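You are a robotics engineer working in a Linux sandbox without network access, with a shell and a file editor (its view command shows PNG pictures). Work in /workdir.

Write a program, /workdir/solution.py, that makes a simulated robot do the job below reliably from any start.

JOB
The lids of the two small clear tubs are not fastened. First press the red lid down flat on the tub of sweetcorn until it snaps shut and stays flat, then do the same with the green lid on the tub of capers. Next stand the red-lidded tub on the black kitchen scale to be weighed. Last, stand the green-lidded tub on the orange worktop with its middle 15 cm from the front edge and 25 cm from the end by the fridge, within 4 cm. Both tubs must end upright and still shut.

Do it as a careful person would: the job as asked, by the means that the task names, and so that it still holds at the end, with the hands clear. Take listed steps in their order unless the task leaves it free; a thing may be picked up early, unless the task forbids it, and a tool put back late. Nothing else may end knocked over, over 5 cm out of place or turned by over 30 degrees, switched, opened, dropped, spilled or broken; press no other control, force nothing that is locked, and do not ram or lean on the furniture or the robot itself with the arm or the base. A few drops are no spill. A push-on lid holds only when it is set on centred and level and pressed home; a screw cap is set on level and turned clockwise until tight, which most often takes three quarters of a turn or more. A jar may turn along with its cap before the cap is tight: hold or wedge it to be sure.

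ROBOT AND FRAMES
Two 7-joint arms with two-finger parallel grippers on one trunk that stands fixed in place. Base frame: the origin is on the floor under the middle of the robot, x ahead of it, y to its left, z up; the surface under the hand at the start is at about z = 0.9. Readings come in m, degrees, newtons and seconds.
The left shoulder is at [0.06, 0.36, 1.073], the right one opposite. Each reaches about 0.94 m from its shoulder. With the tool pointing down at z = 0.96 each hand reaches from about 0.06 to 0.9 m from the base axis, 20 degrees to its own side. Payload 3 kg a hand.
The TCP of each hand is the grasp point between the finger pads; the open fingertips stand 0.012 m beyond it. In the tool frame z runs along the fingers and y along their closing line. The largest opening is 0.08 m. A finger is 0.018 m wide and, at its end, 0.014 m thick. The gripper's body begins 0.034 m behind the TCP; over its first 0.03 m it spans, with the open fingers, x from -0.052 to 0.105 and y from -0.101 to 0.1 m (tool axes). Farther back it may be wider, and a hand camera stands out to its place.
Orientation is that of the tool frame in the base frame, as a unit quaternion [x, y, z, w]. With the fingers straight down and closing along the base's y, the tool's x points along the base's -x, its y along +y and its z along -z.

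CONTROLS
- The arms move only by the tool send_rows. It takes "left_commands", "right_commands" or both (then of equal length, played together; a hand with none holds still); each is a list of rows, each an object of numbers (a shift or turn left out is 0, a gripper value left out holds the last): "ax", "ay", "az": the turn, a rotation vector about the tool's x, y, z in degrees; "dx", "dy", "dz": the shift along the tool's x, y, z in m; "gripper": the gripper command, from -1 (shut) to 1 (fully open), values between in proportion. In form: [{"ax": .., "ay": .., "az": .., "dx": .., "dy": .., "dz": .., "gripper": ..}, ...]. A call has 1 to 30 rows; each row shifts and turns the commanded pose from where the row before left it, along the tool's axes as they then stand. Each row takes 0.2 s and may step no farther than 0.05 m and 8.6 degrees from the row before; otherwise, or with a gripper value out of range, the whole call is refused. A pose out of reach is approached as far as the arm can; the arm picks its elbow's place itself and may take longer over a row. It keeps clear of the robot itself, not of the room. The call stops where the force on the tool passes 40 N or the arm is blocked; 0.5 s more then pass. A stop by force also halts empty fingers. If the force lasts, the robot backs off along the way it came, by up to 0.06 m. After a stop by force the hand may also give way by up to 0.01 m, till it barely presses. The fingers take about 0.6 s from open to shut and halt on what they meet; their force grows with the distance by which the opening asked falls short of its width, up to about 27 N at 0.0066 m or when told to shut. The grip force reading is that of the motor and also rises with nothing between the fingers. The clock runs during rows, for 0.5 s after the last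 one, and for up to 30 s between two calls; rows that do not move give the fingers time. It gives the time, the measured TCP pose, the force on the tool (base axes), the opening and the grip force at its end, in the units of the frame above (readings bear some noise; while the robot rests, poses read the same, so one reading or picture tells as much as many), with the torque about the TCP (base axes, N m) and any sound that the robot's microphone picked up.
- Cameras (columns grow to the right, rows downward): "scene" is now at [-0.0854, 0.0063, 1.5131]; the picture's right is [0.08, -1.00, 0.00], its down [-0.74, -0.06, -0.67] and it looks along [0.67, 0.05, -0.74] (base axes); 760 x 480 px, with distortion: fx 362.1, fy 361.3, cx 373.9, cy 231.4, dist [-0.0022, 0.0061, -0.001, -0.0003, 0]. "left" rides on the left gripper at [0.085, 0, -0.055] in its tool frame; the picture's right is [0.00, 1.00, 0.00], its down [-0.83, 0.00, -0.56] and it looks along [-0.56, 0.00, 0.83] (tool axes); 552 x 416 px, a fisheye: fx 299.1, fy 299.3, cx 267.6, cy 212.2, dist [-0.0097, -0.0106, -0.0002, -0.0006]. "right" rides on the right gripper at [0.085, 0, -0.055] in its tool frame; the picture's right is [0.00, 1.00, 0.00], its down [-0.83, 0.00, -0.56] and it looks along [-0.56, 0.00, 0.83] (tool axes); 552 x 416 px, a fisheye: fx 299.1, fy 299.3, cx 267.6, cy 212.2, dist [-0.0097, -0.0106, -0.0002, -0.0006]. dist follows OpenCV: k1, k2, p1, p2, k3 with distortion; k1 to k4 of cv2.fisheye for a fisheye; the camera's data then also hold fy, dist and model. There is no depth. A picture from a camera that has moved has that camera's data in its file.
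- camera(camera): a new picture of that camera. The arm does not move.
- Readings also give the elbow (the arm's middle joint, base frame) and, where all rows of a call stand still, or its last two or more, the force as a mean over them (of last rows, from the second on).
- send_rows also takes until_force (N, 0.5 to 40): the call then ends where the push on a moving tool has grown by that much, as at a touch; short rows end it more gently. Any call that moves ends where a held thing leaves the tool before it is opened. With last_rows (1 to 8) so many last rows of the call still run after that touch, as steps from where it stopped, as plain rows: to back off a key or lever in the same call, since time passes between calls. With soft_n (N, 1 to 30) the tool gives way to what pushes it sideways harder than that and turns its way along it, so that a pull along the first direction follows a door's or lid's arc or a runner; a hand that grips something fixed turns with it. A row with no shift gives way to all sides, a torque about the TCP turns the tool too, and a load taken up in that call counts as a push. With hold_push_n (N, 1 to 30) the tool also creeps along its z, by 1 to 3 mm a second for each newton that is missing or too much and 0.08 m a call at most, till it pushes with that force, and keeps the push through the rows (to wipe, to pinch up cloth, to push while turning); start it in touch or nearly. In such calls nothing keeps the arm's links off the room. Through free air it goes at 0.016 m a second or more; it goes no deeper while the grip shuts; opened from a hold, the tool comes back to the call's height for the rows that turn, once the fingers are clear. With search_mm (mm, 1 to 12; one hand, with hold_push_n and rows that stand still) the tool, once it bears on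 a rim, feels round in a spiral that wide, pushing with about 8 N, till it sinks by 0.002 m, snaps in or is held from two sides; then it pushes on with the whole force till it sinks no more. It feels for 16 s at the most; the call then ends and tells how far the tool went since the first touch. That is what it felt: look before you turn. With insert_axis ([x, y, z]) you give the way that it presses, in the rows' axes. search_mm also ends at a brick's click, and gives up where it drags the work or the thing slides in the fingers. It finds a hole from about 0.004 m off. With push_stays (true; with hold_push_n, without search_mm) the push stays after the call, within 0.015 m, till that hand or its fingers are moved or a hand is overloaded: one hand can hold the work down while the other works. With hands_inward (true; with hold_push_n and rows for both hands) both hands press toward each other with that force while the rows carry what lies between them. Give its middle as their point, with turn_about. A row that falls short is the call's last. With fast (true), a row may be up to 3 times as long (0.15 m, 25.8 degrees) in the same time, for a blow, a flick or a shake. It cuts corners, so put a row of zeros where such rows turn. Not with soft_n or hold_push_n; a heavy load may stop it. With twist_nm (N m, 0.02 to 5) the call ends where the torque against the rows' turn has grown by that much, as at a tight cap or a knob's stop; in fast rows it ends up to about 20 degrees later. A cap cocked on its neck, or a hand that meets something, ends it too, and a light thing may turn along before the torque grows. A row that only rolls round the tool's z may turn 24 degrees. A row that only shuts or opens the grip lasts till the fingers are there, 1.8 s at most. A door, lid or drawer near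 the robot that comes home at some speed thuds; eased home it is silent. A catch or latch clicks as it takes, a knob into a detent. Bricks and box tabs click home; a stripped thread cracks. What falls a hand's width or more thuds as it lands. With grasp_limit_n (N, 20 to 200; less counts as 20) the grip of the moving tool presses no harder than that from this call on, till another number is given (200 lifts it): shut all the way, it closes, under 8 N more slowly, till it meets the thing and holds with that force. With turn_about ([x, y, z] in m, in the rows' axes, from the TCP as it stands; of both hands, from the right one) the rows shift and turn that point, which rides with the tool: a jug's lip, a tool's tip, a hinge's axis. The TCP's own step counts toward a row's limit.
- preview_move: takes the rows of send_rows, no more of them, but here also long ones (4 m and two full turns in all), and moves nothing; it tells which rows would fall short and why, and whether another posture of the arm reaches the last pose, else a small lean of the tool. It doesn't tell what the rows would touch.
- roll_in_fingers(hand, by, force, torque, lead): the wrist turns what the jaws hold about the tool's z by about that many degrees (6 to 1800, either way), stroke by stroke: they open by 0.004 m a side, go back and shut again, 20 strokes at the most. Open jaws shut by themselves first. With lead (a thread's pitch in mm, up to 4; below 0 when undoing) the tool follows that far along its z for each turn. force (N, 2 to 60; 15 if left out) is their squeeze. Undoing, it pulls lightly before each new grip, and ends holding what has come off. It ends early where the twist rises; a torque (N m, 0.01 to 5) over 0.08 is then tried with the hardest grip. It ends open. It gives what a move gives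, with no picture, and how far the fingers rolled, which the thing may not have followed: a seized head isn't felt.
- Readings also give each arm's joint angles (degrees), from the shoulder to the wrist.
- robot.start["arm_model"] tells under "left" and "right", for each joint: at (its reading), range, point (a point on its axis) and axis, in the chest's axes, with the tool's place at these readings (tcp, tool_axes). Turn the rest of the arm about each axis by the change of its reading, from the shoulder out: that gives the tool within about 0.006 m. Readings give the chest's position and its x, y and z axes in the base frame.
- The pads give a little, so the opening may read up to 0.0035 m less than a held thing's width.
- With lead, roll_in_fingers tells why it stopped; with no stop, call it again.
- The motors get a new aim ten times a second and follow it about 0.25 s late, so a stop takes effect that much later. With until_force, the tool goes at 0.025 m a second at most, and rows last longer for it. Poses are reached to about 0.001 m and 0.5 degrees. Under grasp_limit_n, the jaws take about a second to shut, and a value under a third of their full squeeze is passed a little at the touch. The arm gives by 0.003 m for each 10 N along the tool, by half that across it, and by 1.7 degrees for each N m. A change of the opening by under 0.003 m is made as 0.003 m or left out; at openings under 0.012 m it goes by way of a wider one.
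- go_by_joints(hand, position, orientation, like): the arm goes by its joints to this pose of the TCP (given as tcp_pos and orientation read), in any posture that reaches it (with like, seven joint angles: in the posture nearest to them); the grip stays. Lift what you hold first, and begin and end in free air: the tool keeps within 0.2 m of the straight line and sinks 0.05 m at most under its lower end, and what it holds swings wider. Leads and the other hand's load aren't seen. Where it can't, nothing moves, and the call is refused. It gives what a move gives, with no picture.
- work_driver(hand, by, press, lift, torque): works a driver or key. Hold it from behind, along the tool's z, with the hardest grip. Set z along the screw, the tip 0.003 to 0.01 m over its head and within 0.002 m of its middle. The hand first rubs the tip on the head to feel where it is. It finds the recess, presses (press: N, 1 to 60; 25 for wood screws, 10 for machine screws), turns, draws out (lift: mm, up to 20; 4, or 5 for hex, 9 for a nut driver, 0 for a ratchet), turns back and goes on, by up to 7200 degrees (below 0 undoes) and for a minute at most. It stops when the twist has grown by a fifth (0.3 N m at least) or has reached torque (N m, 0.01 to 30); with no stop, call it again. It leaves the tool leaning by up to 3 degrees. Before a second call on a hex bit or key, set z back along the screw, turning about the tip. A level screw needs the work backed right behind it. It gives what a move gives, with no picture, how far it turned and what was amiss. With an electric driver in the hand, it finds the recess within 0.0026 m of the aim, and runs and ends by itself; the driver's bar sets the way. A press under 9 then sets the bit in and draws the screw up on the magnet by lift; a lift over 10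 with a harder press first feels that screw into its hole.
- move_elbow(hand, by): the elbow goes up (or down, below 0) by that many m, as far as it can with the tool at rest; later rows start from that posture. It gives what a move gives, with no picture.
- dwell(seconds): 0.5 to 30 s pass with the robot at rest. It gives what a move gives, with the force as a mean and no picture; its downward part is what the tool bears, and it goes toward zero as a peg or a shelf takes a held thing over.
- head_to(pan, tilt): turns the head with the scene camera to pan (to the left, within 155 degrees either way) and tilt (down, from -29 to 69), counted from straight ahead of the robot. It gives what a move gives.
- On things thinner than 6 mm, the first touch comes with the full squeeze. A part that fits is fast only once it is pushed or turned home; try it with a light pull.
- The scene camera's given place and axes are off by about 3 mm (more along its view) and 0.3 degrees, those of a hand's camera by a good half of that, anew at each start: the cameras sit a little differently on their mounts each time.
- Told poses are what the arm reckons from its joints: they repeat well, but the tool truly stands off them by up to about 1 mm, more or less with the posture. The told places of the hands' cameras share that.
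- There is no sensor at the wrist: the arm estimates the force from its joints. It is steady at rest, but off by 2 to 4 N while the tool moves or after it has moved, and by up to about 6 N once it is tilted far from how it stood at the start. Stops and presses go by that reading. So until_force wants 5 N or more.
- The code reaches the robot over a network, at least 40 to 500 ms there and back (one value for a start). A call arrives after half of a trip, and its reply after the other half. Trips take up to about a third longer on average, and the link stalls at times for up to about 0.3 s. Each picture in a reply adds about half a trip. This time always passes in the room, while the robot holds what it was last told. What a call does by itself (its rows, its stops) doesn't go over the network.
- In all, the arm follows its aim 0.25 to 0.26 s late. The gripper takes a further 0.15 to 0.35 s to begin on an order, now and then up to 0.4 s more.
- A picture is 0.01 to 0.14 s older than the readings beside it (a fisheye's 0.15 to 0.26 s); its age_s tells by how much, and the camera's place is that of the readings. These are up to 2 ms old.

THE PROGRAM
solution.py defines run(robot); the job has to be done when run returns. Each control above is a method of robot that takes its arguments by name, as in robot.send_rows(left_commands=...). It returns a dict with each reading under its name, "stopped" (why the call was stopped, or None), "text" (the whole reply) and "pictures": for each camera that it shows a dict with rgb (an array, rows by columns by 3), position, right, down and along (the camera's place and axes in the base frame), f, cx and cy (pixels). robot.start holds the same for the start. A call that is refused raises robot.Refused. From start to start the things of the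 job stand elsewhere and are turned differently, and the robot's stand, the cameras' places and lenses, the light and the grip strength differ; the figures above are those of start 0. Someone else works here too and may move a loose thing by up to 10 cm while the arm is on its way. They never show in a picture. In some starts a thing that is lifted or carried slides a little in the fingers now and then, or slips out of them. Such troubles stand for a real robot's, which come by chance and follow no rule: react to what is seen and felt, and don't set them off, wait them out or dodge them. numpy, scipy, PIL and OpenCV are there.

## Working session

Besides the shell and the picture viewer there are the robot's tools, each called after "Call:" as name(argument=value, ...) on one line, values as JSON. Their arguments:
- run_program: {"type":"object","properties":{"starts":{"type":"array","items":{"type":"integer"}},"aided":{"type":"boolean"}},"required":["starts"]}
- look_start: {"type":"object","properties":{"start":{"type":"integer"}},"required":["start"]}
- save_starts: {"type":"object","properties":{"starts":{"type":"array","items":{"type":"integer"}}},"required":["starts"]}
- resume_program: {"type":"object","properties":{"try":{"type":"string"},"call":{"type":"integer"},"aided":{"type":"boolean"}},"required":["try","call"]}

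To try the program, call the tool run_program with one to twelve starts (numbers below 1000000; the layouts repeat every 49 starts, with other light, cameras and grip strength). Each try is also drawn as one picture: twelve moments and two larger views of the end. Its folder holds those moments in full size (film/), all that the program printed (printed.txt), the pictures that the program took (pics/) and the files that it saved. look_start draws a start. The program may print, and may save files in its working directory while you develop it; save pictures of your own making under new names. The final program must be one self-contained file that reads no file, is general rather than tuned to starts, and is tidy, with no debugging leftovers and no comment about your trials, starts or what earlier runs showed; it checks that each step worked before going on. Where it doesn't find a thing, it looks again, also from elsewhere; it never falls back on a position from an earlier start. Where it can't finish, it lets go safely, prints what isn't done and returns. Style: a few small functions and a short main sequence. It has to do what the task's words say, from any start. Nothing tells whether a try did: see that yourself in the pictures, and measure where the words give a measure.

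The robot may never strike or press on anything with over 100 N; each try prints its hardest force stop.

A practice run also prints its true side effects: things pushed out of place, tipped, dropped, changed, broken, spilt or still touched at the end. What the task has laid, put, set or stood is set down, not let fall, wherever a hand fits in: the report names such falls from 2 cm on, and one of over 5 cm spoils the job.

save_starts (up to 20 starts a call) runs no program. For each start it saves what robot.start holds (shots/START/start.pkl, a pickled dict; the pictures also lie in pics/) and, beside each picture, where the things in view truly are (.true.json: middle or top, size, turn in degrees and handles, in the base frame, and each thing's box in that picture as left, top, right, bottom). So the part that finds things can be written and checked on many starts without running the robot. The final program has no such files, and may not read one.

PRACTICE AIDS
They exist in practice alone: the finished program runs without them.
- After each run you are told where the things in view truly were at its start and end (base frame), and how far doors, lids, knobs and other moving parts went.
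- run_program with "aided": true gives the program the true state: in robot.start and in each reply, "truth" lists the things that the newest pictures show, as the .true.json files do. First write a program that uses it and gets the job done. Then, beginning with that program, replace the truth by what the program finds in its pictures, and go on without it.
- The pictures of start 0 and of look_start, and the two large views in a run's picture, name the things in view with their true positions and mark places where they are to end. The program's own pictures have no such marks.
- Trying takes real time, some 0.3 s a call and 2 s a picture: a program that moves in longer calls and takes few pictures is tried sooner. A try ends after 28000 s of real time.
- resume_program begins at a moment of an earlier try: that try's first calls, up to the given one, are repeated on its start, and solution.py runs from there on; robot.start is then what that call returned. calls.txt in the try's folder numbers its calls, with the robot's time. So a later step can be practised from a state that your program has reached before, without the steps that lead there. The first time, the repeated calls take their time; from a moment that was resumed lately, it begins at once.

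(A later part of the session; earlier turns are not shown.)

```bash
cd /workdir; cat > tools_list.py <<'E'
import json,pickle,sys,glob,os
for s in sorted(int(x) for x in os.listdir('shots')):
    d=pickle.load(open(f'shots/{s}/start.pkl','rb'))
    T={}
    for c in ['scene','left','right']:
        for t in json.load(open(f'shots/{s}/pics/000_{c}.true.json'))['things']:
            if 'gherkin' in t['name']: continue
            k=(t['name'],tuple(t.get('centre',t.get('top'))))
            T[k]=t
    print('---',s, d['left_tcp_pos'],d['right_tcp_pos'],d['head pan, tilt'])
    for k,t in sorted(T.items()):
        print('   ',k,t.get('size'),t.get('yaw'),t.get('tilt'),t.get('foot_top_z'))
E
python3 tools_list.py; python3 -c "
import pickle
d=pickle.load(open('/workdir/shots/0/start.pkl','rb'))
for k,v in d.items():
    if k=='pictures':
        for c,p in v.items(): print(c,{a:(b if a!='rgb' else b.shape) for a,b in p.items()})
    else: print(k,repr(v))
"
```

```text
--- 0 [0.5787, 0.2743, 1.1715] [0.53, -0.2053, 1.1542] [4.6, 47.9]
    ('capers tub', (0.53, -0.12, 0.922)) [0.107, 0.072, 0.045] -90.0 0 [0.9, 0.945]
    ('kitchen scale pan', (0.768, 0.04, 0.918)) [0.146, 0.14] -90.0 None None
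    ('left end of the worktop', (0.76, 0.22, 0.9)) [0.6, 0.74] -90.0 None None
    ('lid', (0.512, 0.087, 0.952)) [0.115, 0.08, 0.017] 2.0 12 [0.929, 0.975]
    ('lid', (0.527, -0.127, 0.952)) [0.115, 0.08, 0.017] -89.0 12 [0.929, 0.975]
    ('side plate', (0.71, 0.26, 0.91)) [0.2, 0.197, 0.02] -90.0 0 [0.9, 0.92]
    ('slice of bread', (0.709, 0.259, 0.913)) None None None None
    ('sweetcorn tub', (0.505, 0.09, 0.922)) [0.107, 0.072, 0.045] 1.0 0 [0.9, 0.945]
--- 1 [0.4391, 0.3186, 1.1428] [0.5858, -0.0944, 1.1431] [9.0, 48.7]
    ('capers tub', (0.58, -0.07, 0.922)) [0.107, 0.072, 0.045] -90.0 0 [0.9, 0.945]
    ('kitchen scale pan', (0.818, 0.09, 0.918)) [0.146, 0.14] -90.0 None None
    ('kitchen scale tare button', (0.714, 0.035, 0.919)) None None None None
    ('left end of the worktop', (0.81, 0.27, 0.9)) [0.6, 0.74] -90.0 None None
    ('lid', (0.577, -0.077, 0.952)) [0.115, 0.08, 0.017] -89.0 12 [0.929, 0.975]
    ('lid', (0.583, 0.135, 0.952)) [0.115, 0.08, 0.017] -18.0 12 [0.929, 0.975]
    ('sweetcorn tub', (0.578, 0.14, 0.922)) [0.107, 0.072, 0.045] -19.0 0 [0.9, 0.945]
    ('teaspoon', (0.74, -0.045, 0.907)) [0.14, 0.029, 0.014] -2.0 0 [0.9, 0.914]
--- 2 [0.6098, 0.2915, 1.1528] [0.6129, -0.1734, 1.178] [20.1, 41.1]
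    ('capers tub', (0.596, -0.123, 0.922)) [0.107, 0.072, 0.045] -161.0 0 [0.9, 0.945]
    ('kitchen scale pan', (0.868, 0.04, 0.918)) [0.146, 0.14] -90.0 None None
    ('kitchen scale tare button', (0.764, -0.015, 0.919)) None None None None
    ('left end of the worktop', (0.86, 0.22, 0.9)) [0.6, 0.74] -90.0 None None
    ('lid', (0.589, -0.123, 0.952)) [0.115, 0.08, 0.017] -160.0 12 [0.929, 0.975]
    ('lid', (0.595, 0.097, 0.952)) [0.115, 0.08, 0.017] -168.0 12 [0.929, 0.975]
    ('side plate', (0.81, 0.26, 0.91)) [0.2, 0.197, 0.02] -90.0 0 [0.9, 0.92]
    ('slice of bread', (0.809, 0.259, 0.913)) None None None None
    ('sweetcorn tub', (0.602, 0.096, 0.922)) [0.107, 0.072, 0.045] -169.0 0 [0.9, 0.945]
--- 3 [0.6119, 0.2638, 1.1694] [0.6315, -0.2634, 1.1264] [18.7, 42.1]
    ('capers tub', (0.63, -0.12, 0.922)) [0.107, 0.072, 0.045] -90.0 0 [0.9, 0.945]
    ('kitchen scale pan', (0.868, 0.04, 0.918)) [0.146, 0.14] -90.0 None None
    ('left end of the worktop', (0.86, 0.22, 0.9)) [0.6, 0.74] -90.0 None None
    ('lid', (0.627, -0.127, 0.952)) [0.115, 0.08, 0.017] -89.0 12 [0.929, 0.975]
    ('sweetcorn tub', (0.641, 0.085, 0.922)) [0.107, 0.072, 0.045] 30.0 0 [0.9, 0.945]
--- 4 [0.4823, 0.2297, 1.2224] [0.517, -0.1297, 1.2244] [4.2, 44.4]
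    ('capers tub', (0.494, -0.106, 0.922)) [0.107, 0.072, 0.045] 170.0 0 [0.9, 0.945]
    ('kitchen scale pan', (0.768, 0.04, 0.918)) [0.146, 0.14] -90.0 None None
    ('kitchen scale tare button', (0.664, -0.015, 0.919)) None None None None
    ('left end of the worktop', (0.76, 0.22, 0.9)) [0.6, 0.74] -90.0 None None
    ('lid', (0.488, -0.102, 0.952)) [0.115, 0.08, 0.017] 171.0 12 [0.929, 0.975]
    ('lid', (0.527, 0.093, 0.952)) [0.115, 0.08, 0.017] -89.0 12 [0.929, 0.975]
    ('side plate', (0.71, 0.26, 0.91)) [0.2, 0.197, 0.02] -90.0 0 [0.9, 0.92]
    ('slice of bread', (0.709, 0.259, 0.913)) None None None None
    ('sweetcorn tub', (0.53, 0.1, 0.922)) [0.107, 0.072, 0.045] -90.0 0 [0.9, 0.945]
    ('teaspoon', (0.69, -0.095, 0.907)) [0.14, 0.029, 0.014] -2.0 0 [0.9, 0.914]
--- 5 [0.5792, 0.3296, 1.1674] [0.5399, -0.2101, 1.2135] [24.4, 56.2]
    ('capers tub', (0.544, -0.112, 0.922)) [0.107, 0.072, 0.045] -174.0 0 [0.9, 0.945]
    ('kitchen scale pan', (0.818, 0.04, 0.918)) [0.146, 0.14] -90.0 None None
    ('left end of the worktop', (0.81, 0.22, 0.9)) [0.6, 0.74] -90.0 None None
    ('lid', (0.537, -0.11, 0.952)) [0.115, 0.08, 0.017] -173.0 12 [0.929, 0.975]
    ('lid', (0.559, 0.086, 0.952)) [0.115, 0.08, 0.017] -167.0 12 [0.929, 0.975]
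    ('side plate', (0.76, 0.26, 0.91)) [0.2, 0.197, 0.02] -90.0 0 [0.9, 0.92]
    ('slice of bread', (0.759, 0.259, 0.913)) None None None None
    ('sweetcorn tub', (0.566, 0.085, 0.922)) [0.107, 0.072, 0.045] -168.0 0 [0.9, 0.945]
    ('toaster browning dial', (0.837, 0.4, 0.938)) None None None None
--- 6 [0.5332, 0.2376, 1.1769] [0.6367, -0.1897, 1.1466] [4.1, 50.1]
    ('capers tub', (0.58, -0.12, 0.922)) [0.107, 0.072, 0.045] -90.0 0 [0.9, 0.945]
    ('chilli sauce dish', (0.792, -0.306, 0.957)) [0.065, 0.065, 0.021] -90.0 0 [0.947, 0.968]
    ('kitchen scale pan', (0.818, 0.04, 0.918)) [0.146, 0.14] -90.0 None None
    ('left end of the worktop', (0.81, 0.22, 0.9)) [0.6, 0.74] -90.0 None None
    ('lid', (0.569, 0.102, 0.952)) [0.115, 0.08, 0.017] 150.0 12 [0.929, 0.975]
    ('lid', (0.577, -0.127, 0.952)) [0.115, 0.08, 0.017] -89.0 12 [0.929, 0.975]
    ('sweetcorn tub', (0.573, 0.096, 0.922)) [0.107, 0.072, 0.045] 149.0 0 [0.9, 0.945]
--- 7 [0.5557, 0.2164, 1.1902] [0.5315, -0.1988, 1.1792] [-2.2, 38.2]
    ('capers tub', (0.557, -0.178, 0.922)) [0.107, 0.072, 0.045] -178.0 0 [0.9, 0.945]
    ('kitchen scale pan', (0.818, -0.01, 0.918)) [0.146, 0.14] -90.0 None None
    ('kitchen scale tare button', (0.714, -0.065, 0.919)) None None None None
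    ('left end of the worktop', (0.81, 0.17, 0.9)) [0.6, 0.74] -90.0 None None
    ('lid', (0.539, 0.039, 0.952)) [0.115, 0.08, 0.017] 168.0 12 [0.929, 0.975]
    ('lid', (0.55, -0.176, 0.952)) [0.115, 0.08, 0.017] -177.0 12 [0.929, 0.975]
    ('side plate', (0.76, 0.21, 0.91)) [0.2, 0.197, 0.02] -90.0 0 [0.9, 0.92]
    ('slice of bread', (0.759, 0.209, 0.913)) None None None None
    ('sweetcorn tub', (0.545, 0.035, 0.922)) [0.107, 0.072, 0.045] 167.0 0 [0.9, 0.945]
    ('teaspoon', (0.74, -0.145, 0.907)) [0.14, 0.029, 0.014] -2.0 0 [0.9, 0.914]
--- 8 [0.4556, 0.24, 1.1281] [0.5628, -0.1469, 1.1336] [18.1, 51.4]
    ('capers tub', (0.55, -0.087, 0.922)) [0.107, 0.072, 0.045] -148.0 0 [0.9, 0.945]
    ('kitchen scale pan', (0.818, 0.09, 0.918)) [0.146, 0.14] -90.0 None None
    ('left end of the worktop', (0.81, 0.27, 0.9)) [0.6, 0.74] -90.0 None None
    ('lid', (0.543, -0.088, 0.952)) [0.115, 0.08, 0.017] -147.0 12 [0.929, 0.975]
    ('lid', (0.601, 0.138, 0.952)) [0.115, 0.08, 0.017] 169.0 12 [0.929, 0.975]
    ('sweetcorn tub', (0.607, 0.134, 0.922)) [0.107, 0.072, 0.045] 168.0 0 [0.9, 0.945]
--- 9 [0.6053, 0.3082, 1.1905] [0.5374, -0.162, 1.1939] [14.0, 33.4]
    ('capers tub', (0.55, -0.111, 0.922)) [0.107, 0.072, 0.045] 175.0 0 [0.9, 0.945]
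    ('kitchen scale pan', (0.818, 0.04, 0.918)) [0.146, 0.14] -90.0 None None
    ('kitchen scale tare button', (0.714, -0.015, 0.919)) None None None None
    ('left end of the worktop', (0.81, 0.22, 0.9)) [0.6, 0.74] -90.0 None None
    ('lid', (0.538, 0.087, 0.952)) [0.115, 0.08, 0.017] 165.0 12 [0.929, 0.975]
    ('lid', (0.544, -0.108, 0.952)) [0.115, 0.08, 0.017] 176.0 12 [0.929, 0.975]
    ('side plate', (0.76, 0.26, 0.91)) [0.2, 0.197, 0.02] -90.0 0 [0.9, 0.92]
    ('slice of bread', (0.759, 0.259, 0.913)) None None None None
    ('sweetcorn tub', (0.544, 0.083, 0.922)) [0.107, 0.072, 0.045] 164.0 0 [0.9, 0.945]
    ('toaster browning dial', (0.837, 0.4, 0.938)) None None None None
--- 10 [0.6071, 0.3346, 1.1229] [0.4934, -0.1687, 1.1702] [16.1, 43.6]
    ('capers tub', (0.606, -0.122, 0.922)) [0.107, 0.072, 0.045] 53.0 0 [0.9, 0.945]
    ('kitchen scale pan', (0.868, 0.04, 0.918)) [0.146, 0.14] -90.0 None None
    ('kitchen scale tare button', (0.764, -0.015, 0.919)) None None None None
    ('left end of the worktop', (0.86, 0.22, 0.9)) [0.6, 0.74] -90.0 None None
    ('lid', (0.612, -0.118, 0.952)) [0.115, 0.08, 0.017] 54.0 12 [0.929, 0.975]
    ('lid', (0.617, 0.082, 0.952)) [0.115, 0.08, 0.017] -45.0 12 [0.929, 0.975]
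    ('side plate', (0.81, 0.26, 0.91)) [0.2, 0.197, 0.02] -90.0 0 [0.9, 0.92]
    ('slice of bread', (0.809, 0.259, 0.913)) None None None None
    ('sweetcorn tub', (0.614, 0.089, 0.922)) [0.107, 0.072, 0.045] -46.0 0 [0.9, 0.945]
    ('toaster browning dial', (0.887, 0.4, 0.938)) None None None None
    ('toaster cancel button', (0.89, 0.46, 0.938)) None None None None
    ('top left unit drawer', (0.693, 0.3, 0.78)) None None None None
--- 11 [0.6226, 0.273, 1.1436] [0.6022, -0.2558, 1.2244] [27.9, 37.0]
    ('capers tub', (0.635, -0.09, 0.922)) [0.107, 0.072, 0.045] -6.0 0 [0.9, 0.945]
    ('kitchen scale pan', (0.868, 0.04, 0.918)) [0.146, 0.14] -90.0 None None
    ('left end of the worktop', (0.86, 0.22, 0.9)) [0.6, 0.74] -90.0 None None
    ('lid', (0.627, 0.093, 0.952)) [0.115, 0.08, 0.017] -89.0 12 [0.929, 0.975]
    ('lid', (0.641, -0.094, 0.952)) [0.115, 0.08, 0.017] -5.0 12 [0.929, 0.975]
    ('side plate', (0.81, 0.26, 0.91)) [0.2, 0.197, 0.02] -90.0 0 [0.9, 0.92]
    ('slice of bread', (0.809, 0.259, 0.913)) None None None None
    ('sweetcorn tub', (0.63, 0.1, 0.922)) [0.107, 0.072, 0.045] -90.0 0 [0.9, 0.945]
    ('toaster browning dial', (0.887, 0.4, 0.938)) None None None None
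--- 12 [0.5355, 0.2362, 1.2257] [0.5065, -0.1554, 1.1592] [8.6, 47.0]
    ('capers tub', (0.63, -0.12, 0.922)) [0.107, 0.072, 0.045] -90.0 0 [0.9, 0.945]
    ('chilli sauce dish', (0.842, -0.306, 0.957)) [0.065, 0.065, 0.021] -90.0 0 [0.947, 0.968]
    ('kitchen scale pan', (0.868, 0.04, 0.918)) [0.146, 0.14] -90.0 None None
    ('kitchen scale tare button', (0.764, -0.015, 0.919)) None None None None
    ('left end of the worktop', (0.86, 0.22, 0.9)) [0.6, 0.74] -90.0 None None
    ('lid', (0.59, 0.095, 0.952)) [0.115, 0.08, 0.017] 178.0 12 [0.929, 0.975]
    ('lid', (0.627, -0.127, 0.952)) [0.115, 0.08, 0.017] -89.0 12 [0.929, 0.975]
    ('slice of bread', (0.809, 0.259, 0.913)) None None None None
    ('sweetcorn tub', (0.597, 0.092, 0.922)) [0.107, 0.072, 0.045] 177.0 0 [0.9, 0.945]
    ('teaspoon', (0.79, -0.095, 0.907)) [0.14, 0.029, 0.014] -2.0 0 [0.9, 0.914]
--- 13 [0.638, 0.2784, 1.1218] [0.5069, -0.1472, 1.1838] [8.8, 36.4]
    ('capers tub', (0.534, -0.125, 0.922)) [0.107, 0.072, 0.045] 103.0 0 [0.9, 0.945]
    ('kitchen scale', (0.75, 0.04, 0.909)) [0.17, 0.22, 0.018] -90.0 0 [0.9, 0.918]
    ('kitchen scale pan', (0.768, 0.04, 0.918)) [0.146, 0.14] -90.0 None None
    ('kitchen scale tare button', (0.664, -0.015, 0.919)) None None None None
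    ('left end of the worktop', (0.76, 0.22, 0.9)) [0.6, 0.74] -90.0 None None
    ('lid', (0.506, 0.086, 0.952)) [0.115, 0.08, 0.017] -169.0 12 [0.929, 0.975]
    ('lid', (0.535, -0.118, 0.952)) [0.115, 0.08, 0.017] 104.0 12 [0.929, 0.975]
    ('side plate', (0.71, 0.26, 0.91)) [0.2, 0.197, 0.02] -90.0 0 [0.9, 0.92]
    ('slice of bread', (0.709, 0.259, 0.913)) None None None None
    ('sweetcorn tub', (0.513, 0.084, 0.922)) [0.107, 0.072, 0.045] -170.0 0 [0.9, 0.945]
    ('toaster browning dial', (0.787, 0.4, 0.938)) None None None None
    ('toaster cancel button', (0.79, 0.46, 0.938)) None None None None
    ('toaster lever', (0.896, 0.43, 1.026)) None None None None
    ('top left unit drawer', (0.593, 0.3, 0.78)) None None None None
--- 14 [0.5952, 0.3484, 1.2074] [0.6263, -0.0848, 1.1814] [10.2, 50.6]
    ('capers tub', (0.516, -0.042, 0.922)) [0.107, 0.072, 0.045] -138.0 0 [0.9, 0.945]
    ('celery bowl', (0.746, -0.207, 0.923)) [0.085, 0.085, 0.047] -90.0 0 [0.9, 0.947]
    ('chilli sauce dish', (0.742, -0.256, 0.957)) [0.065, 0.065, 0.021] -90.0 0 [0.947, 0.968]
    ('kitchen scale pan', (0.768, 0.09, 0.918)) [0.146, 0.14] -90.0 None None
    ('kitchen scale tare button', (0.664, 0.035, 0.919)) None None None None
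    ('left end of the worktop', (0.76, 0.27, 0.9)) [0.6, 0.74] -90.0 None None
    ('lid', (0.509, -0.044, 0.952)) [0.115, 0.08, 0.017] -137.0 12 [0.929, 0.975]
    ('sweetcorn tub', (0.5, 0.162, 0.922)) [0.107, 0.072, 0.045] 156.0 0 [0.9, 0.945]
    ('teaspoon', (0.69, -0.045, 0.907)) [0.14, 0.029, 0.014] -2.0 0 [0.9, 0.914]
--- 15 [0.4674, 0.2777, 1.1812] [0.5347, -0.099, 1.2168] [21.1, 48.2]
    ('capers tub', (0.58, -0.07, 0.922)) [0.107, 0.072, 0.045] -90.0 0 [0.9, 0.945]
    ('kitchen scale pan', (0.818, 0.09, 0.918)) [0.146, 0.14] -90.0 None None
    ('kitchen scale tare button', (0.714, 0.035, 0.919)) None None None None
    ('left end of the worktop', (0.81, 0.27, 0.9)) [0.6, 0.74] -90.0 None None
    ('lid', (0.577, -0.077, 0.952)) [0.115, 0.08, 0.017] -89.0 12 [0.929, 0.975]
    ('lid', (0.578, 0.151, 0.952)) [0.115, 0.08, 0.017] 19.0 12 [0.929, 0.975]
    ('slice of bread', (0.759, 0.309, 0.913)) None None None None
    ('sweetcorn tub', (0.571, 0.152, 0.922)) [0.107, 0.072, 0.045] 18.0 0 [0.9, 0.945]
    ('teaspoon', (0.74, -0.045, 0.907)) [0.14, 0.029, 0.014] -2.0 0 [0.9, 0.914]
--- 16 [0.46, 0.2513, 1.211] [0.5075, -0.1998, 1.1881] [23.7, 45.0]
    ('capers tub', (0.551, -0.125, 0.922)) [0.107, 0.072, 0.045] -170.0 0 [0.9, 0.945]
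    ('chilli sauce dish', (0.792, -0.306, 0.957)) [0.065, 0.065, 0.021] -90.0 0 [0.947, 0.968]
    ('kitchen scale pan', (0.818, 0.04, 0.918)) [0.146, 0.14] -90.0 None None
    ('kitchen scale tare button', (0.714, -0.015, 0.919)) None None None None
    ('left end of the worktop', (0.81, 0.22, 0.9)) [0.6, 0.74] -90.0 None None
    ('lid', (0.544, -0.123, 0.952)) [0.115, 0.08, 0.017] -169.0 12 [0.929, 0.975]
    ('lid', (0.584, 0.079, 0.952)) [0.115, 0.08, 0.017] -45.0 12 [0.929, 0.975]
    ('sweetcorn tub', (0.581, 0.086, 0.922)) [0.107, 0.072, 0.045] -46.0 0 [0.9, 0.945]
--- 17 [0.5122, 0.2394, 1.2069] [0.4911, -0.1939, 1.2214] [-1.5, 43.1]
    ('capers tub', (0.573, -0.183, 0.922)) [0.107, 0.072, 0.045] 47.0 0 [0.9, 0.945]
    ('kitchen scale pan', (0.818, -0.01, 0.918)) [0.146, 0.14] -90.0 None None
    ('kitchen scale tare button', (0.714, -0.065, 0.919)) None None None None
    ('left end of the worktop', (0.81, 0.17, 0.9)) [0.6, 0.74] -90.0 None None
    ('lid', (0.54, 0.047, 0.952)) [0.115, 0.08, 0.017] -179.0 12 [0.929, 0.975]
    ('lid', (0.58, -0.18, 0.952)) [0.115, 0.08, 0.017] 48.0 12 [0.929, 0.975]
    ('side plate', (0.76, 0.21, 0.91)) [0.2, 0.197, 0.02] -90.0 0 [0.9, 0.92]
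    ('slice of bread', (0.759, 0.209, 0.913)) None None None None
    ('sweetcorn tub', (0.547, 0.044, 0.922)) [0.107, 0.072, 0.045] 180.0 0 [0.9, 0.945]
    ('teaspoon', (0.74, -0.145, 0.907)) [0.14, 0.029, 0.014] -2.0 0 [0.9, 0.914]
--- 18 [0.5711, 0.2743, 1.228] [0.5372, -0.1284, 1.1617] [20.5, 53.5]
    ('capers tub', (0.547, -0.128, 0.922)) [0.107, 0.072, 0.045] -36.0 0 [0.9, 0.945]
    ('kitchen scale pan', (0.818, 0.04, 0.918)) [0.146, 0.14] -90.0 None None
    ('kitchen scale tare button', (0.714, -0.015, 0.919)) None None None None
    ('left end of the worktop', (0.81, 0.22, 0.9)) [0.6, 0.74] -90.0 None None
    ('lid', (0.551, -0.134, 0.952)) [0.115, 0.08, 0.017] -35.0 12 [0.929, 0.975]
    ('lid', (0.571, 0.097, 0.952)) [0.115, 0.08, 0.017] 162.0 12 [0.929, 0.975]
    ('sweetcorn tub', (0.576, 0.092, 0.922)) [0.107, 0.072, 0.045] 161.0 0 [0.9, 0.945]
    ('teaspoon', (0.74, -0.095, 0.907)) [0.14, 0.029, 0.014] -2.0 0 [0.9, 0.914]
--- 19 [0.5302, 0.3395, 1.1612] [0.5791, -0.2319, 1.1591] [0.4, 45.6]
    ('capers tub', (0.598, -0.124, 0.922)) [0.107, 0.072, 0.045] -41.0 0 [0.9, 0.945]
    ('chilli sauce dish', (0.842, -0.306, 0.957)) [0.065, 0.065, 0.021] -90.0 0 [0.947, 0.968]
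    ('kitchen scale pan', (0.868, 0.04, 0.918)) [0.146, 0.14] -90.0 None None
    ('left end of the worktop', (0.86, 0.22, 0.9)) [0.6, 0.74] -90.0 None None
    ('lid', (0.601, -0.131, 0.952)) [0.115, 0.08, 0.017] -40.0 12 [0.929, 0.975]
    ('lid', (0.627, 0.093, 0.952)) [0.115, 0.08, 0.017] -89.0 12 [0.929, 0.975]
    ('sweetcorn tub', (0.63, 0.1, 0.922)) [0.107, 0.072, 0.045] -90.0 0 [0.9, 0.945]
--- 20 [0.5448, 0.281, 1.1598] [0.5104, -0.1165, 1.1611] [2.7, 49.7]
    ('capers tub', (0.566, -0.111, 0.922)) [0.107, 0.072, 0.045] 167.0 0 [0.9, 0.945]
    ('kitchen scale pan', (0.818, 0.04, 0.918)) [0.146, 0.14] -90.0 None None
    ('kitchen scale tare button', (0.714, -0.015, 0.919)) None None None None
    ('left end of the worktop', (0.81, 0.22, 0.9)) [0.6, 0.74] -90.0 None None
    ('lid', (0.539, 0.098, 0.952)) [0.115, 0.08, 0.017] -79.0 12 [0.929, 0.975]
    ('lid', (0.56, -0.107, 0.952)) [0.115, 0.08, 0.017] 168.0 12 [0.929, 0.975]
    ('side plate', (0.76, 0.26, 0.91)) [0.2, 0.197, 0.02] -90.0 0 [0.9, 0.92]
    ('slice of bread', (0.759, 0.259, 0.913)) None None None None
    ('sweetcorn tub', (0.541, 0.105, 0.922)) [0.107, 0.072, 0.045] -80.0 0 [0.9, 0.945]
    ('teaspoon', (0.74, -0.095, 0.907)) [0.14, 0.029, 0.014] -2.0 0 [0.9, 0.914]
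    ('toaster browning dial', (0.837, 0.4, 0.938)) None None None None
--- 21 [0.6222, 0.273, 1.1349] [0.5942, -0.1431, 1.1308] [12.0, 51.3]
    ('capers tub', (0.58, -0.12, 0.922)) [0.107, 0.072, 0.045] -90.0 0 [0.9, 0.945]
    ('kitchen scale pan', (0.818, 0.04, 0.918)) [0.146, 0.14] -90.0 None None
    ('kitchen scale tare button', (0.714, -0.015, 0.919)) None None None None
    ('left end of the worktop', (0.81, 0.22, 0.9)) [0.6, 0.74] -90.0 None None
    ('lid', (0.577, -0.127, 0.952)) [0.115, 0.08, 0.017] -89.0 12 [0.929, 0.975]
    ('lid', (0.606, 0.079, 0.952)) [0.115, 0.08, 0.017] -36.0 12 [0.929, 0.975]
    ('side plate', (0.76, 0.26, 0.91)) [0.2, 0.197, 0.02] -90.0 0 [0.9, 0.92]
    ('slice of bread', (0.759, 0.259, 0.913)) None None None None
    ('sweetcorn tub', (0.602, 0.085, 0.922)) [0.107, 0.072, 0.045] -37.0 0 [0.9, 0.945]
    ('teaspoon', (0.74, -0.095, 0.907)) [0.14, 0.029, 0.014] -2.0 0 [0.9, 0.914]
--- 22 [0.4923, 0.2295, 1.1644] [0.552, -0.2204, 1.1929] [23.7, 36.1]
    ('capers tub', (0.497, -0.139, 0.922)) [0.107, 0.072, 0.045] 40.0 0 [0.9, 0.945]
    ('chilli sauce dish', (0.742, -0.306, 0.957)) [0.065, 0.065, 0.021] -90.0 0 [0.947, 0.968]
    ('kitchen scale pan', (0.768, 0.04, 0.918)) [0.146, 0.14] -90.0 None None
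    ('left end of the worktop', (0.76, 0.22, 0.9)) [0.6, 0.74] -90.0 None None
    ('lid', (0.504, -0.137, 0.952)) [0.115, 0.08, 0.017] 41.0 12 [0.929, 0.975]
    ('lid', (0.508, 0.089, 0.952)) [0.115, 0.08, 0.017] -97.0 12 [0.929, 0.975]
    ('sweetcorn tub', (0.512, 0.095, 0.922)) [0.107, 0.072, 0.045] -98.0 0 [0.9, 0.945]
--- 23 [0.4884, 0.3188, 1.1726] [0.513, -0.1212, 1.1508] [21.7, 46.6]
    ('capers tub', (0.543, -0.085, 0.922)) [0.107, 0.072, 0.045] -138.0 0 [0.9, 0.945]
    ('kitchen scale pan', (0.768, 0.09, 0.918)) [0.146, 0.14] -90.0 None None
    ('kitchen scale tare button', (0.664, 0.035, 0.919)) None None None None
    ('left end of the worktop', (0.76, 0.27, 0.9)) [0.6, 0.74] -90.0 None None
    ('lid', (0.51, 0.147, 0.952)) [0.115, 0.08, 0.017] -59.0 12 [0.929, 0.975]
    ('lid', (0.536, -0.087, 0.952)) [0.115, 0.08, 0.017] -137.0 12 [0.929, 0.975]
    ('sweetcorn tub', (0.509, 0.154, 0.922)) [0.107, 0.072, 0.045] -59.0 0 [0.9, 0.945]
--- 24 [0.4842, 0.2582, 1.1223] [0.5896, -0.1685, 1.1266] [6.7, 40.4]
    ('capers tub', (0.605, -0.122, 0.922)) [0.107, 0.072, 0.045] -168.0 0 [0.9, 0.945]
    ('kitchen scale pan', (0.868, 0.04, 0.918)) [0.146, 0.14] -90.0 None None
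    ('kitchen scale tare button', (0.764, -0.015, 0.919)) None None None None
    ('left end of the worktop', (0.86, 0.22, 0.9)) [0.6, 0.74] -90.0 None None
    ('lid', (0.598, -0.121, 0.952)) [0.115, 0.08, 0.017] -166.0 12 [0.929, 0.975]
    ('lid', (0.656, 0.087, 0.952)) [0.115, 0.08, 0.017] -8.0 12 [0.929, 0.975]
    ('sweetcorn tub', (0.65, 0.091, 0.922)) [0.107, 0.072, 0.045] -9.0 0 [0.9, 0.945]
    ('teaspoon', (0.79, -0.095, 0.907)) [0.14, 0.029, 0.014] -2.0 0 [0.9, 0.914]
--- 25 [0.5172, 0.232, 1.2003] [0.5167, -0.2394, 1.2019] [12.8, 49.9]
    ('capers tub', (0.587, -0.14, 0.922)) [0.107, 0.072, 0.045] 132.0 0 [0.9, 0.945]
    ('kitchen scale pan', (0.818, -0.01, 0.918)) [0.146, 0.14] -90.0 None None
    ('kitchen scale tare button', (0.714, -0.065, 0.919)) None None None None
    ('left end of the worktop', (0.81, 0.17, 0.9)) [0.6, 0.74] -90.0 None None
    ('lid', (0.56, 0.051, 0.952)) [0.115, 0.08, 0.017] -172.0 12 [0.929, 0.975]
    ('lid', (0.585, -0.133, 0.952)) [0.115, 0.08, 0.017] 133.0 12 [0.929, 0.975]
    ('side plate', (0.76, 0.21, 0.91)) [0.2, 0.197, 0.02] -90.0 0 [0.9, 0.92]
    ('slice of bread', (0.759, 0.209, 0.913)) None None None None
    ('sweetcorn tub', (0.567, 0.049, 0.922)) [0.107, 0.072, 0.045] -173.0 0 [0.9, 0.945]
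--- 26 [0.5585, 0.306, 1.1624] [0.507, -0.0993, 1.14] [17.3, 48.3]
    ('capers tub', (0.517, -0.046, 0.922)) [0.107, 0.072, 0.045] -135.0 0 [0.9, 0.945]
    ('kitchen scale pan', (0.768, 0.09, 0.918)) [0.146, 0.14] -90.0 None None
    ('kitchen scale tare button', (0.664, 0.035, 0.919)) None None None None
    ('left end of the worktop', (0.76, 0.27, 0.9)) [0.6, 0.74] -90.0 None None
    ('lid', (0.508, 0.13, 0.952)) [0.115, 0.08, 0.017] -6.0 12 [0.929, 0.975]
    ('lid', (0.51, -0.049, 0.952)) [0.115, 0.08, 0.017] -134.0 12 [0.929, 0.975]
    ('side plate', (0.71, 0.31, 0.91)) [0.2, 0.197, 0.02] -90.0 0 [0.9, 0.92]
    ('slice of bread', (0.709, 0.31, 0.913)) None None None None
    ('sweetcorn tub', (0.502, 0.134, 0.922)) [0.107, 0.072, 0.045] -7.0 0 [0.9, 0.945]
    ('teaspoon', (0.69, -0.045, 0.907)) [0.14, 0.029, 0.014] -2.0 0 [0.9, 0.914]
--- 27 [0.4956, 0.2831, 1.1634] [0.4996, -0.2134, 1.192] [10.8, 37.9]
    ('capers tub', (0.53, -0.12, 0.922)) [0.107, 0.072, 0.045] -90.0 0 [0.9, 0.945]
    ('kitchen scale pan', (0.768, 0.04, 0.918)) [0.146, 0.14] -90.0 None None
    ('left end of the worktop', (0.76, 0.22, 0.9)) [0.6, 0.74] -90.0 None None
    ('lid', (0.512, 0.1, 0.952)) [0.115, 0.08, 0.017] 33.0 12 [0.929, 0.975]
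    ('lid', (0.527, -0.127, 0.952)) [0.115, 0.08, 0.017] -89.0 12 [0.929, 0.975]
    ('side plate', (0.71, 0.26, 0.91)) [0.2, 0.197, 0.02] -90.0 0 [0.9, 0.92]
    ('slice of bread', (0.709, 0.259, 0.913)) None None None None
    ('sweetcorn tub', (0.505, 0.099, 0.922)) [0.107, 0.072, 0.045] 32.0 0 [0.9, 0.945]
--- 28 [0.5711, 0.3912, 1.1544] [0.5221, -0.1481, 1.1877] [19.7, 31.8]
    ('capers tub', (0.624, -0.045, 0.922)) [0.107, 0.072, 0.045] -111.0 0 [0.9, 0.945]
    ('kitchen scale pan', (0.868, 0.09, 0.918)) [0.146, 0.14] -90.0 None None
    ('left end of the worktop', (0.86, 0.27, 0.9)) [0.6, 0.74] -90.0 None None
    ('lid', (0.619, -0.05, 0.952)) [0.115, 0.08, 0.017] -110.0 12 [0.929, 0.975]
    ('lid', (0.665, 0.134, 0.952)) [0.115, 0.08, 0.017] -23.0 12 [0.929, 0.975]
    ('side plate', (0.81, 0.31, 0.91)) [0.2, 0.197, 0.02] -90.0 0 [0.9, 0.92]
    ('slice of bread', (0.809, 0.309, 0.913)) None None None None
    ('sweetcorn tub', (0.66, 0.139, 0.922)) [0.107, 0.072, 0.045] -24.0 0 [0.9, 0.945]
    ('toaster browning dial', (0.887, 0.45, 0.938)) None None None None
    ('top left unit drawer', (0.693, 0.35, 0.78)) None None None None
--- 29 [0.6276, 0.2626, 1.137] [0.5461, -0.241, 1.2182] [19.6, 52.2]
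    ('capers tub', (0.555, -0.121, 0.922)) [0.107, 0.072, 0.045] 25.0 0 [0.9, 0.945]
    ('kitchen scale pan', (0.818, 0.04, 0.918)) [0.146, 0.14] -90.0 None None
    ('left end of the worktop', (0.81, 0.22, 0.9)) [0.6, 0.74] -90.0 None None
    ('lid', (0.562, -0.121, 0.952)) [0.115, 0.08, 0.017] 26.0 12 [0.929, 0.975]
    ('lid', (0.563, 0.091, 0.952)) [0.115, 0.08, 0.017] -152.0 12 [0.929, 0.975]
    ('side plate', (0.76, 0.26, 0.91)) [0.2, 0.197, 0.02] -90.0 0 [0.9, 0.92]
    ('slice of bread', (0.759, 0.259, 0.913)) None None None None
    ('sweetcorn tub', (0.57, 0.092, 0.922)) [0.107, 0.072, 0.045] -153.0 0 [0.9, 0.945]
    ('toaster browning dial', (0.837, 0.4, 0.938)) None None None None
    ('toaster cancel button', (0.84, 0.46, 0.938)) None None None None
stopped None
text 'time: 0.0\nleft_tcp_pos: [0.5787, 0.2743, 1.1715]\nleft_orientation: [0.0, 1.0, 0.0, 0.0]\nleft_force: [0.0, 0.0, 0.0]\nleft_ft_torque: [0.0, 0.0, 0.0]\nleft_finger_gap: 0.08\nleft_grip_force: 0.0\nleft_joint angles: [5.9, -6.7, 3.3, 111.4, 0.4, 75.3, 9.0]\nleft_elbow: [0.1049, 0.351, 1.3958]\nright_tcp_pos: [0.53, -0.2053, 1.1542]\nright_orientation: [0.001, 1.0, 0.001, 0.001]\nright_force: [0.0, 0.0, 0.0]\nright_ft_torque: [0.0, 0.0, 0.0]\nright_finger_gap: 0.08\nright_grip_force: 0.1\nright_joint angles: [10.3, -12.0, 7.3, 119.6, 1.6, 72.2, 17.0]\nright_elbow: [0.072, -0.347, 1.399]\nchest position: [-0.0001, -0.0, 1.0729]\nchest axes: [[1.0, -0.0002, 0.0], [0.0002, 1.0, 0.0], [0.0, 0.0, 1.0]]\nhead pan, tilt: [4.6, 47.9]'
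time 0.0
left_tcp_pos [0.5787, 0.2743, 1.1715]
left_orientation [0.0, 1.0, 0.0, 0.0]
left_force [0.0, 0.0, 0.0]
left_ft_torque [0.0, 0.0, 0.0]
left_finger_gap 0.08
left_grip_force 0.0
left_joint angles [5.9, -6.7, 3.3, 111.4, 0.4, 75.3, 9.0]
left_elbow [0.1049, 0.351, 1.3958]
right_tcp_pos [0.53, -0.2053, 1.1542]
right_orientation [0.001, 1.0, 0.001, 0.001]
right_force [0.0, 0.0, 0.0]
right_ft_torque [0.0, 0.0, 0.0]
right_finger_gap 0.08
right_grip_force 0.1
right_joint angles [10.3, -12.0, 7.3, 119.6, 1.6, 72.2, 17.0]
right_elbow [0.072, -0.347, 1.399]
chest position [-0.0001, -0.0, 1.0729]
chest axes [[1.0, -0.0002, 0.0], [0.0002, 1.0, 0.0], [0.0, 0.0, 1.0]]
head pan, tilt [4.6, 47.9]
scene {'position': array([-0.0854,  0.0063,  1.5131]), 'right': array([ 0.0792, -0.9969,  0.    ]), 'down': array([-0.7391, -0.0587, -0.671 ]), 'along': array([ 0.6689,  0.0532, -0.7414]), 'f': 362.1, 'cx': 373.9, 'cy': 231.4, 'fy': 361.3, 'dist': array([-0.0022,  0.0061, -0.001 , -0.0003,  0.    ]), 'model': 'radial', 'age_s': 0.119, 'rgb': (480, 760, 3)}
right {'position': array([ 0.444 , -0.2053,  1.2088]), 'right': array([7.e-04, 1.e+00, 6.e-04]), 'down': array([ 0.826 , -0.0009,  0.5636]), 'along': array([ 5.635e-01,  2.000e-04, -8.260e-01]), 'f': 299.1, 'cx': 267.6, 'cy': 212.2, 'fy': 299.3, 'dist': array([-0.0097, -0.0106, -0.0002, -0.0006]), 'model': 'fisheye', 'age_s': 0.248, 'rgb': (416, 552, 3)}
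left {'position': array([0.4949, 0.2747, 1.2272]), 'right': array([-4.e-04,  1.e+00, -6.e-04]), 'down': array([8.273e-01, 7.000e-04, 5.618e-01]), 'along': array([ 5.618e-01, -3.000e-04, -8.273e-01]), 'f': 299.1, 'cx': 267.6, 'cy': 212.2, 'fy': 299.3, 'dist': array([-0.0097, -0.0106, -0.0002, -0.0006]), 'model': 'fisheye', 'age_s': 0.172, 'rgb': (416, 552, 3)}
arm_model {'left': {'at': [5.9, -6.66, 3.27, 111.38, 0.4, 75.29, 9.04], 'range': [[-164.0, 164.0], [-99.0, 99.0], [-164.0, 164.0], [6.0, 174.0], [-164.0, 164.0], [-33.0, 179.0], [-209.0, 119.0]], 'point': [[0.06, 0.36, 0.0], [0.06, 0.36, 0.0], [0.0236, 0.3638, 0.3139], [0.1045, 0.3507, 0.3234], [0.4918, 0.2884, 0.3055], [0.4918, 0.2884, 0.3055], [0.5787, 0.2746, 0.1985]], 'axis': [[0.0, 0.0, -1.0], [0.1028, 0.9947, 0.0], [0.1153, -0.0119, -0.9933], [0.159, 0.9873, 0.0066], [-0.9551, 0.1521, 0.2544], [0.1572, 0.9876, -0.0002], [0.0005, 0.0001, 1.0]], 'slides': [False, False, False, False, False, False, False], 'tcp': [0.5787, 0.2745, 0.0985], 'tool_axes': [[-1.0, 0.0, 0.0005], [0.0, 1.0, -0.0001], [-0.0005, -0.0001, -1.0]]}, 'right': {'at': [10.31, -12.01, 7.26, 119.62, 1.61, 72.2, 16.98], 'range': [[-164.0, 164.0], [-99.0, 99.0], [-164.0, 164.0], [6.0, 174.0], [-164.0, 164.0], [-33.0, 179.0], [-209.0, 119.0]], 'point': [[0.06, -0.36, 0.0], [0.06, -0.36, 0.0], [-0.0047, -0.3718, 0.3091], [0.0722, -0.3472, 0.3261], [0.4455, -0.2312, 0.288], [0.4455, -0.2312, 0.288], [0.5298, -0.2054, 0.1811]], 'axis': [[0.0, 0.0, 1.0], [-0.179, 0.9838, 0.0], [-0.2048, -0.0373, 0.9781], [-0.2992, 0.9538, -0.0263], [0.9114, 0.2775, -0.304], [-0.2911, 0.9567, 0.0005], [0.0016, 0.001, -1.0]], 'slides': [False, False, False, False, False, False, False], 'tcp': [0.53, -0.2053, 0.0811], 'tool_axes': [[-1.0, 0.0009, -0.0016], [0.0009, 1.0, 0.001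], [0.0016, 0.001, -1.0]]}}
```

```bash
cd /workdir; mkdir -p dev; python3 - <<'E'
import cv2,numpy as np
for k in range(3):
    ims=[cv2.imread(f'shots/{s}/pics/000_scene.png') for s in range(k*6,k*6+6)]
    cv2.imwrite(f'dev/m{k}.png',np.vstack([np.hstack(ims[i:i+2]) for i in (0,2,4)]))
im=cv2.imread('shots/0/pics/000_right.png')[50:200,260:552]
im2=cv2.imread('shots/0/pics/000_left.png')[0:150,0:292]
im3=cv2.imread('shots/0/pics/000_scene.png')[110:260,260:552]
cv2.imwrite('dev/z.png',cv2.resize(np.vstack([im,im2,im3]),None,fx=3.5,fy=3.5,interpolation=cv2.INTER_CUBIC))
E
```

```text
(no output)
```

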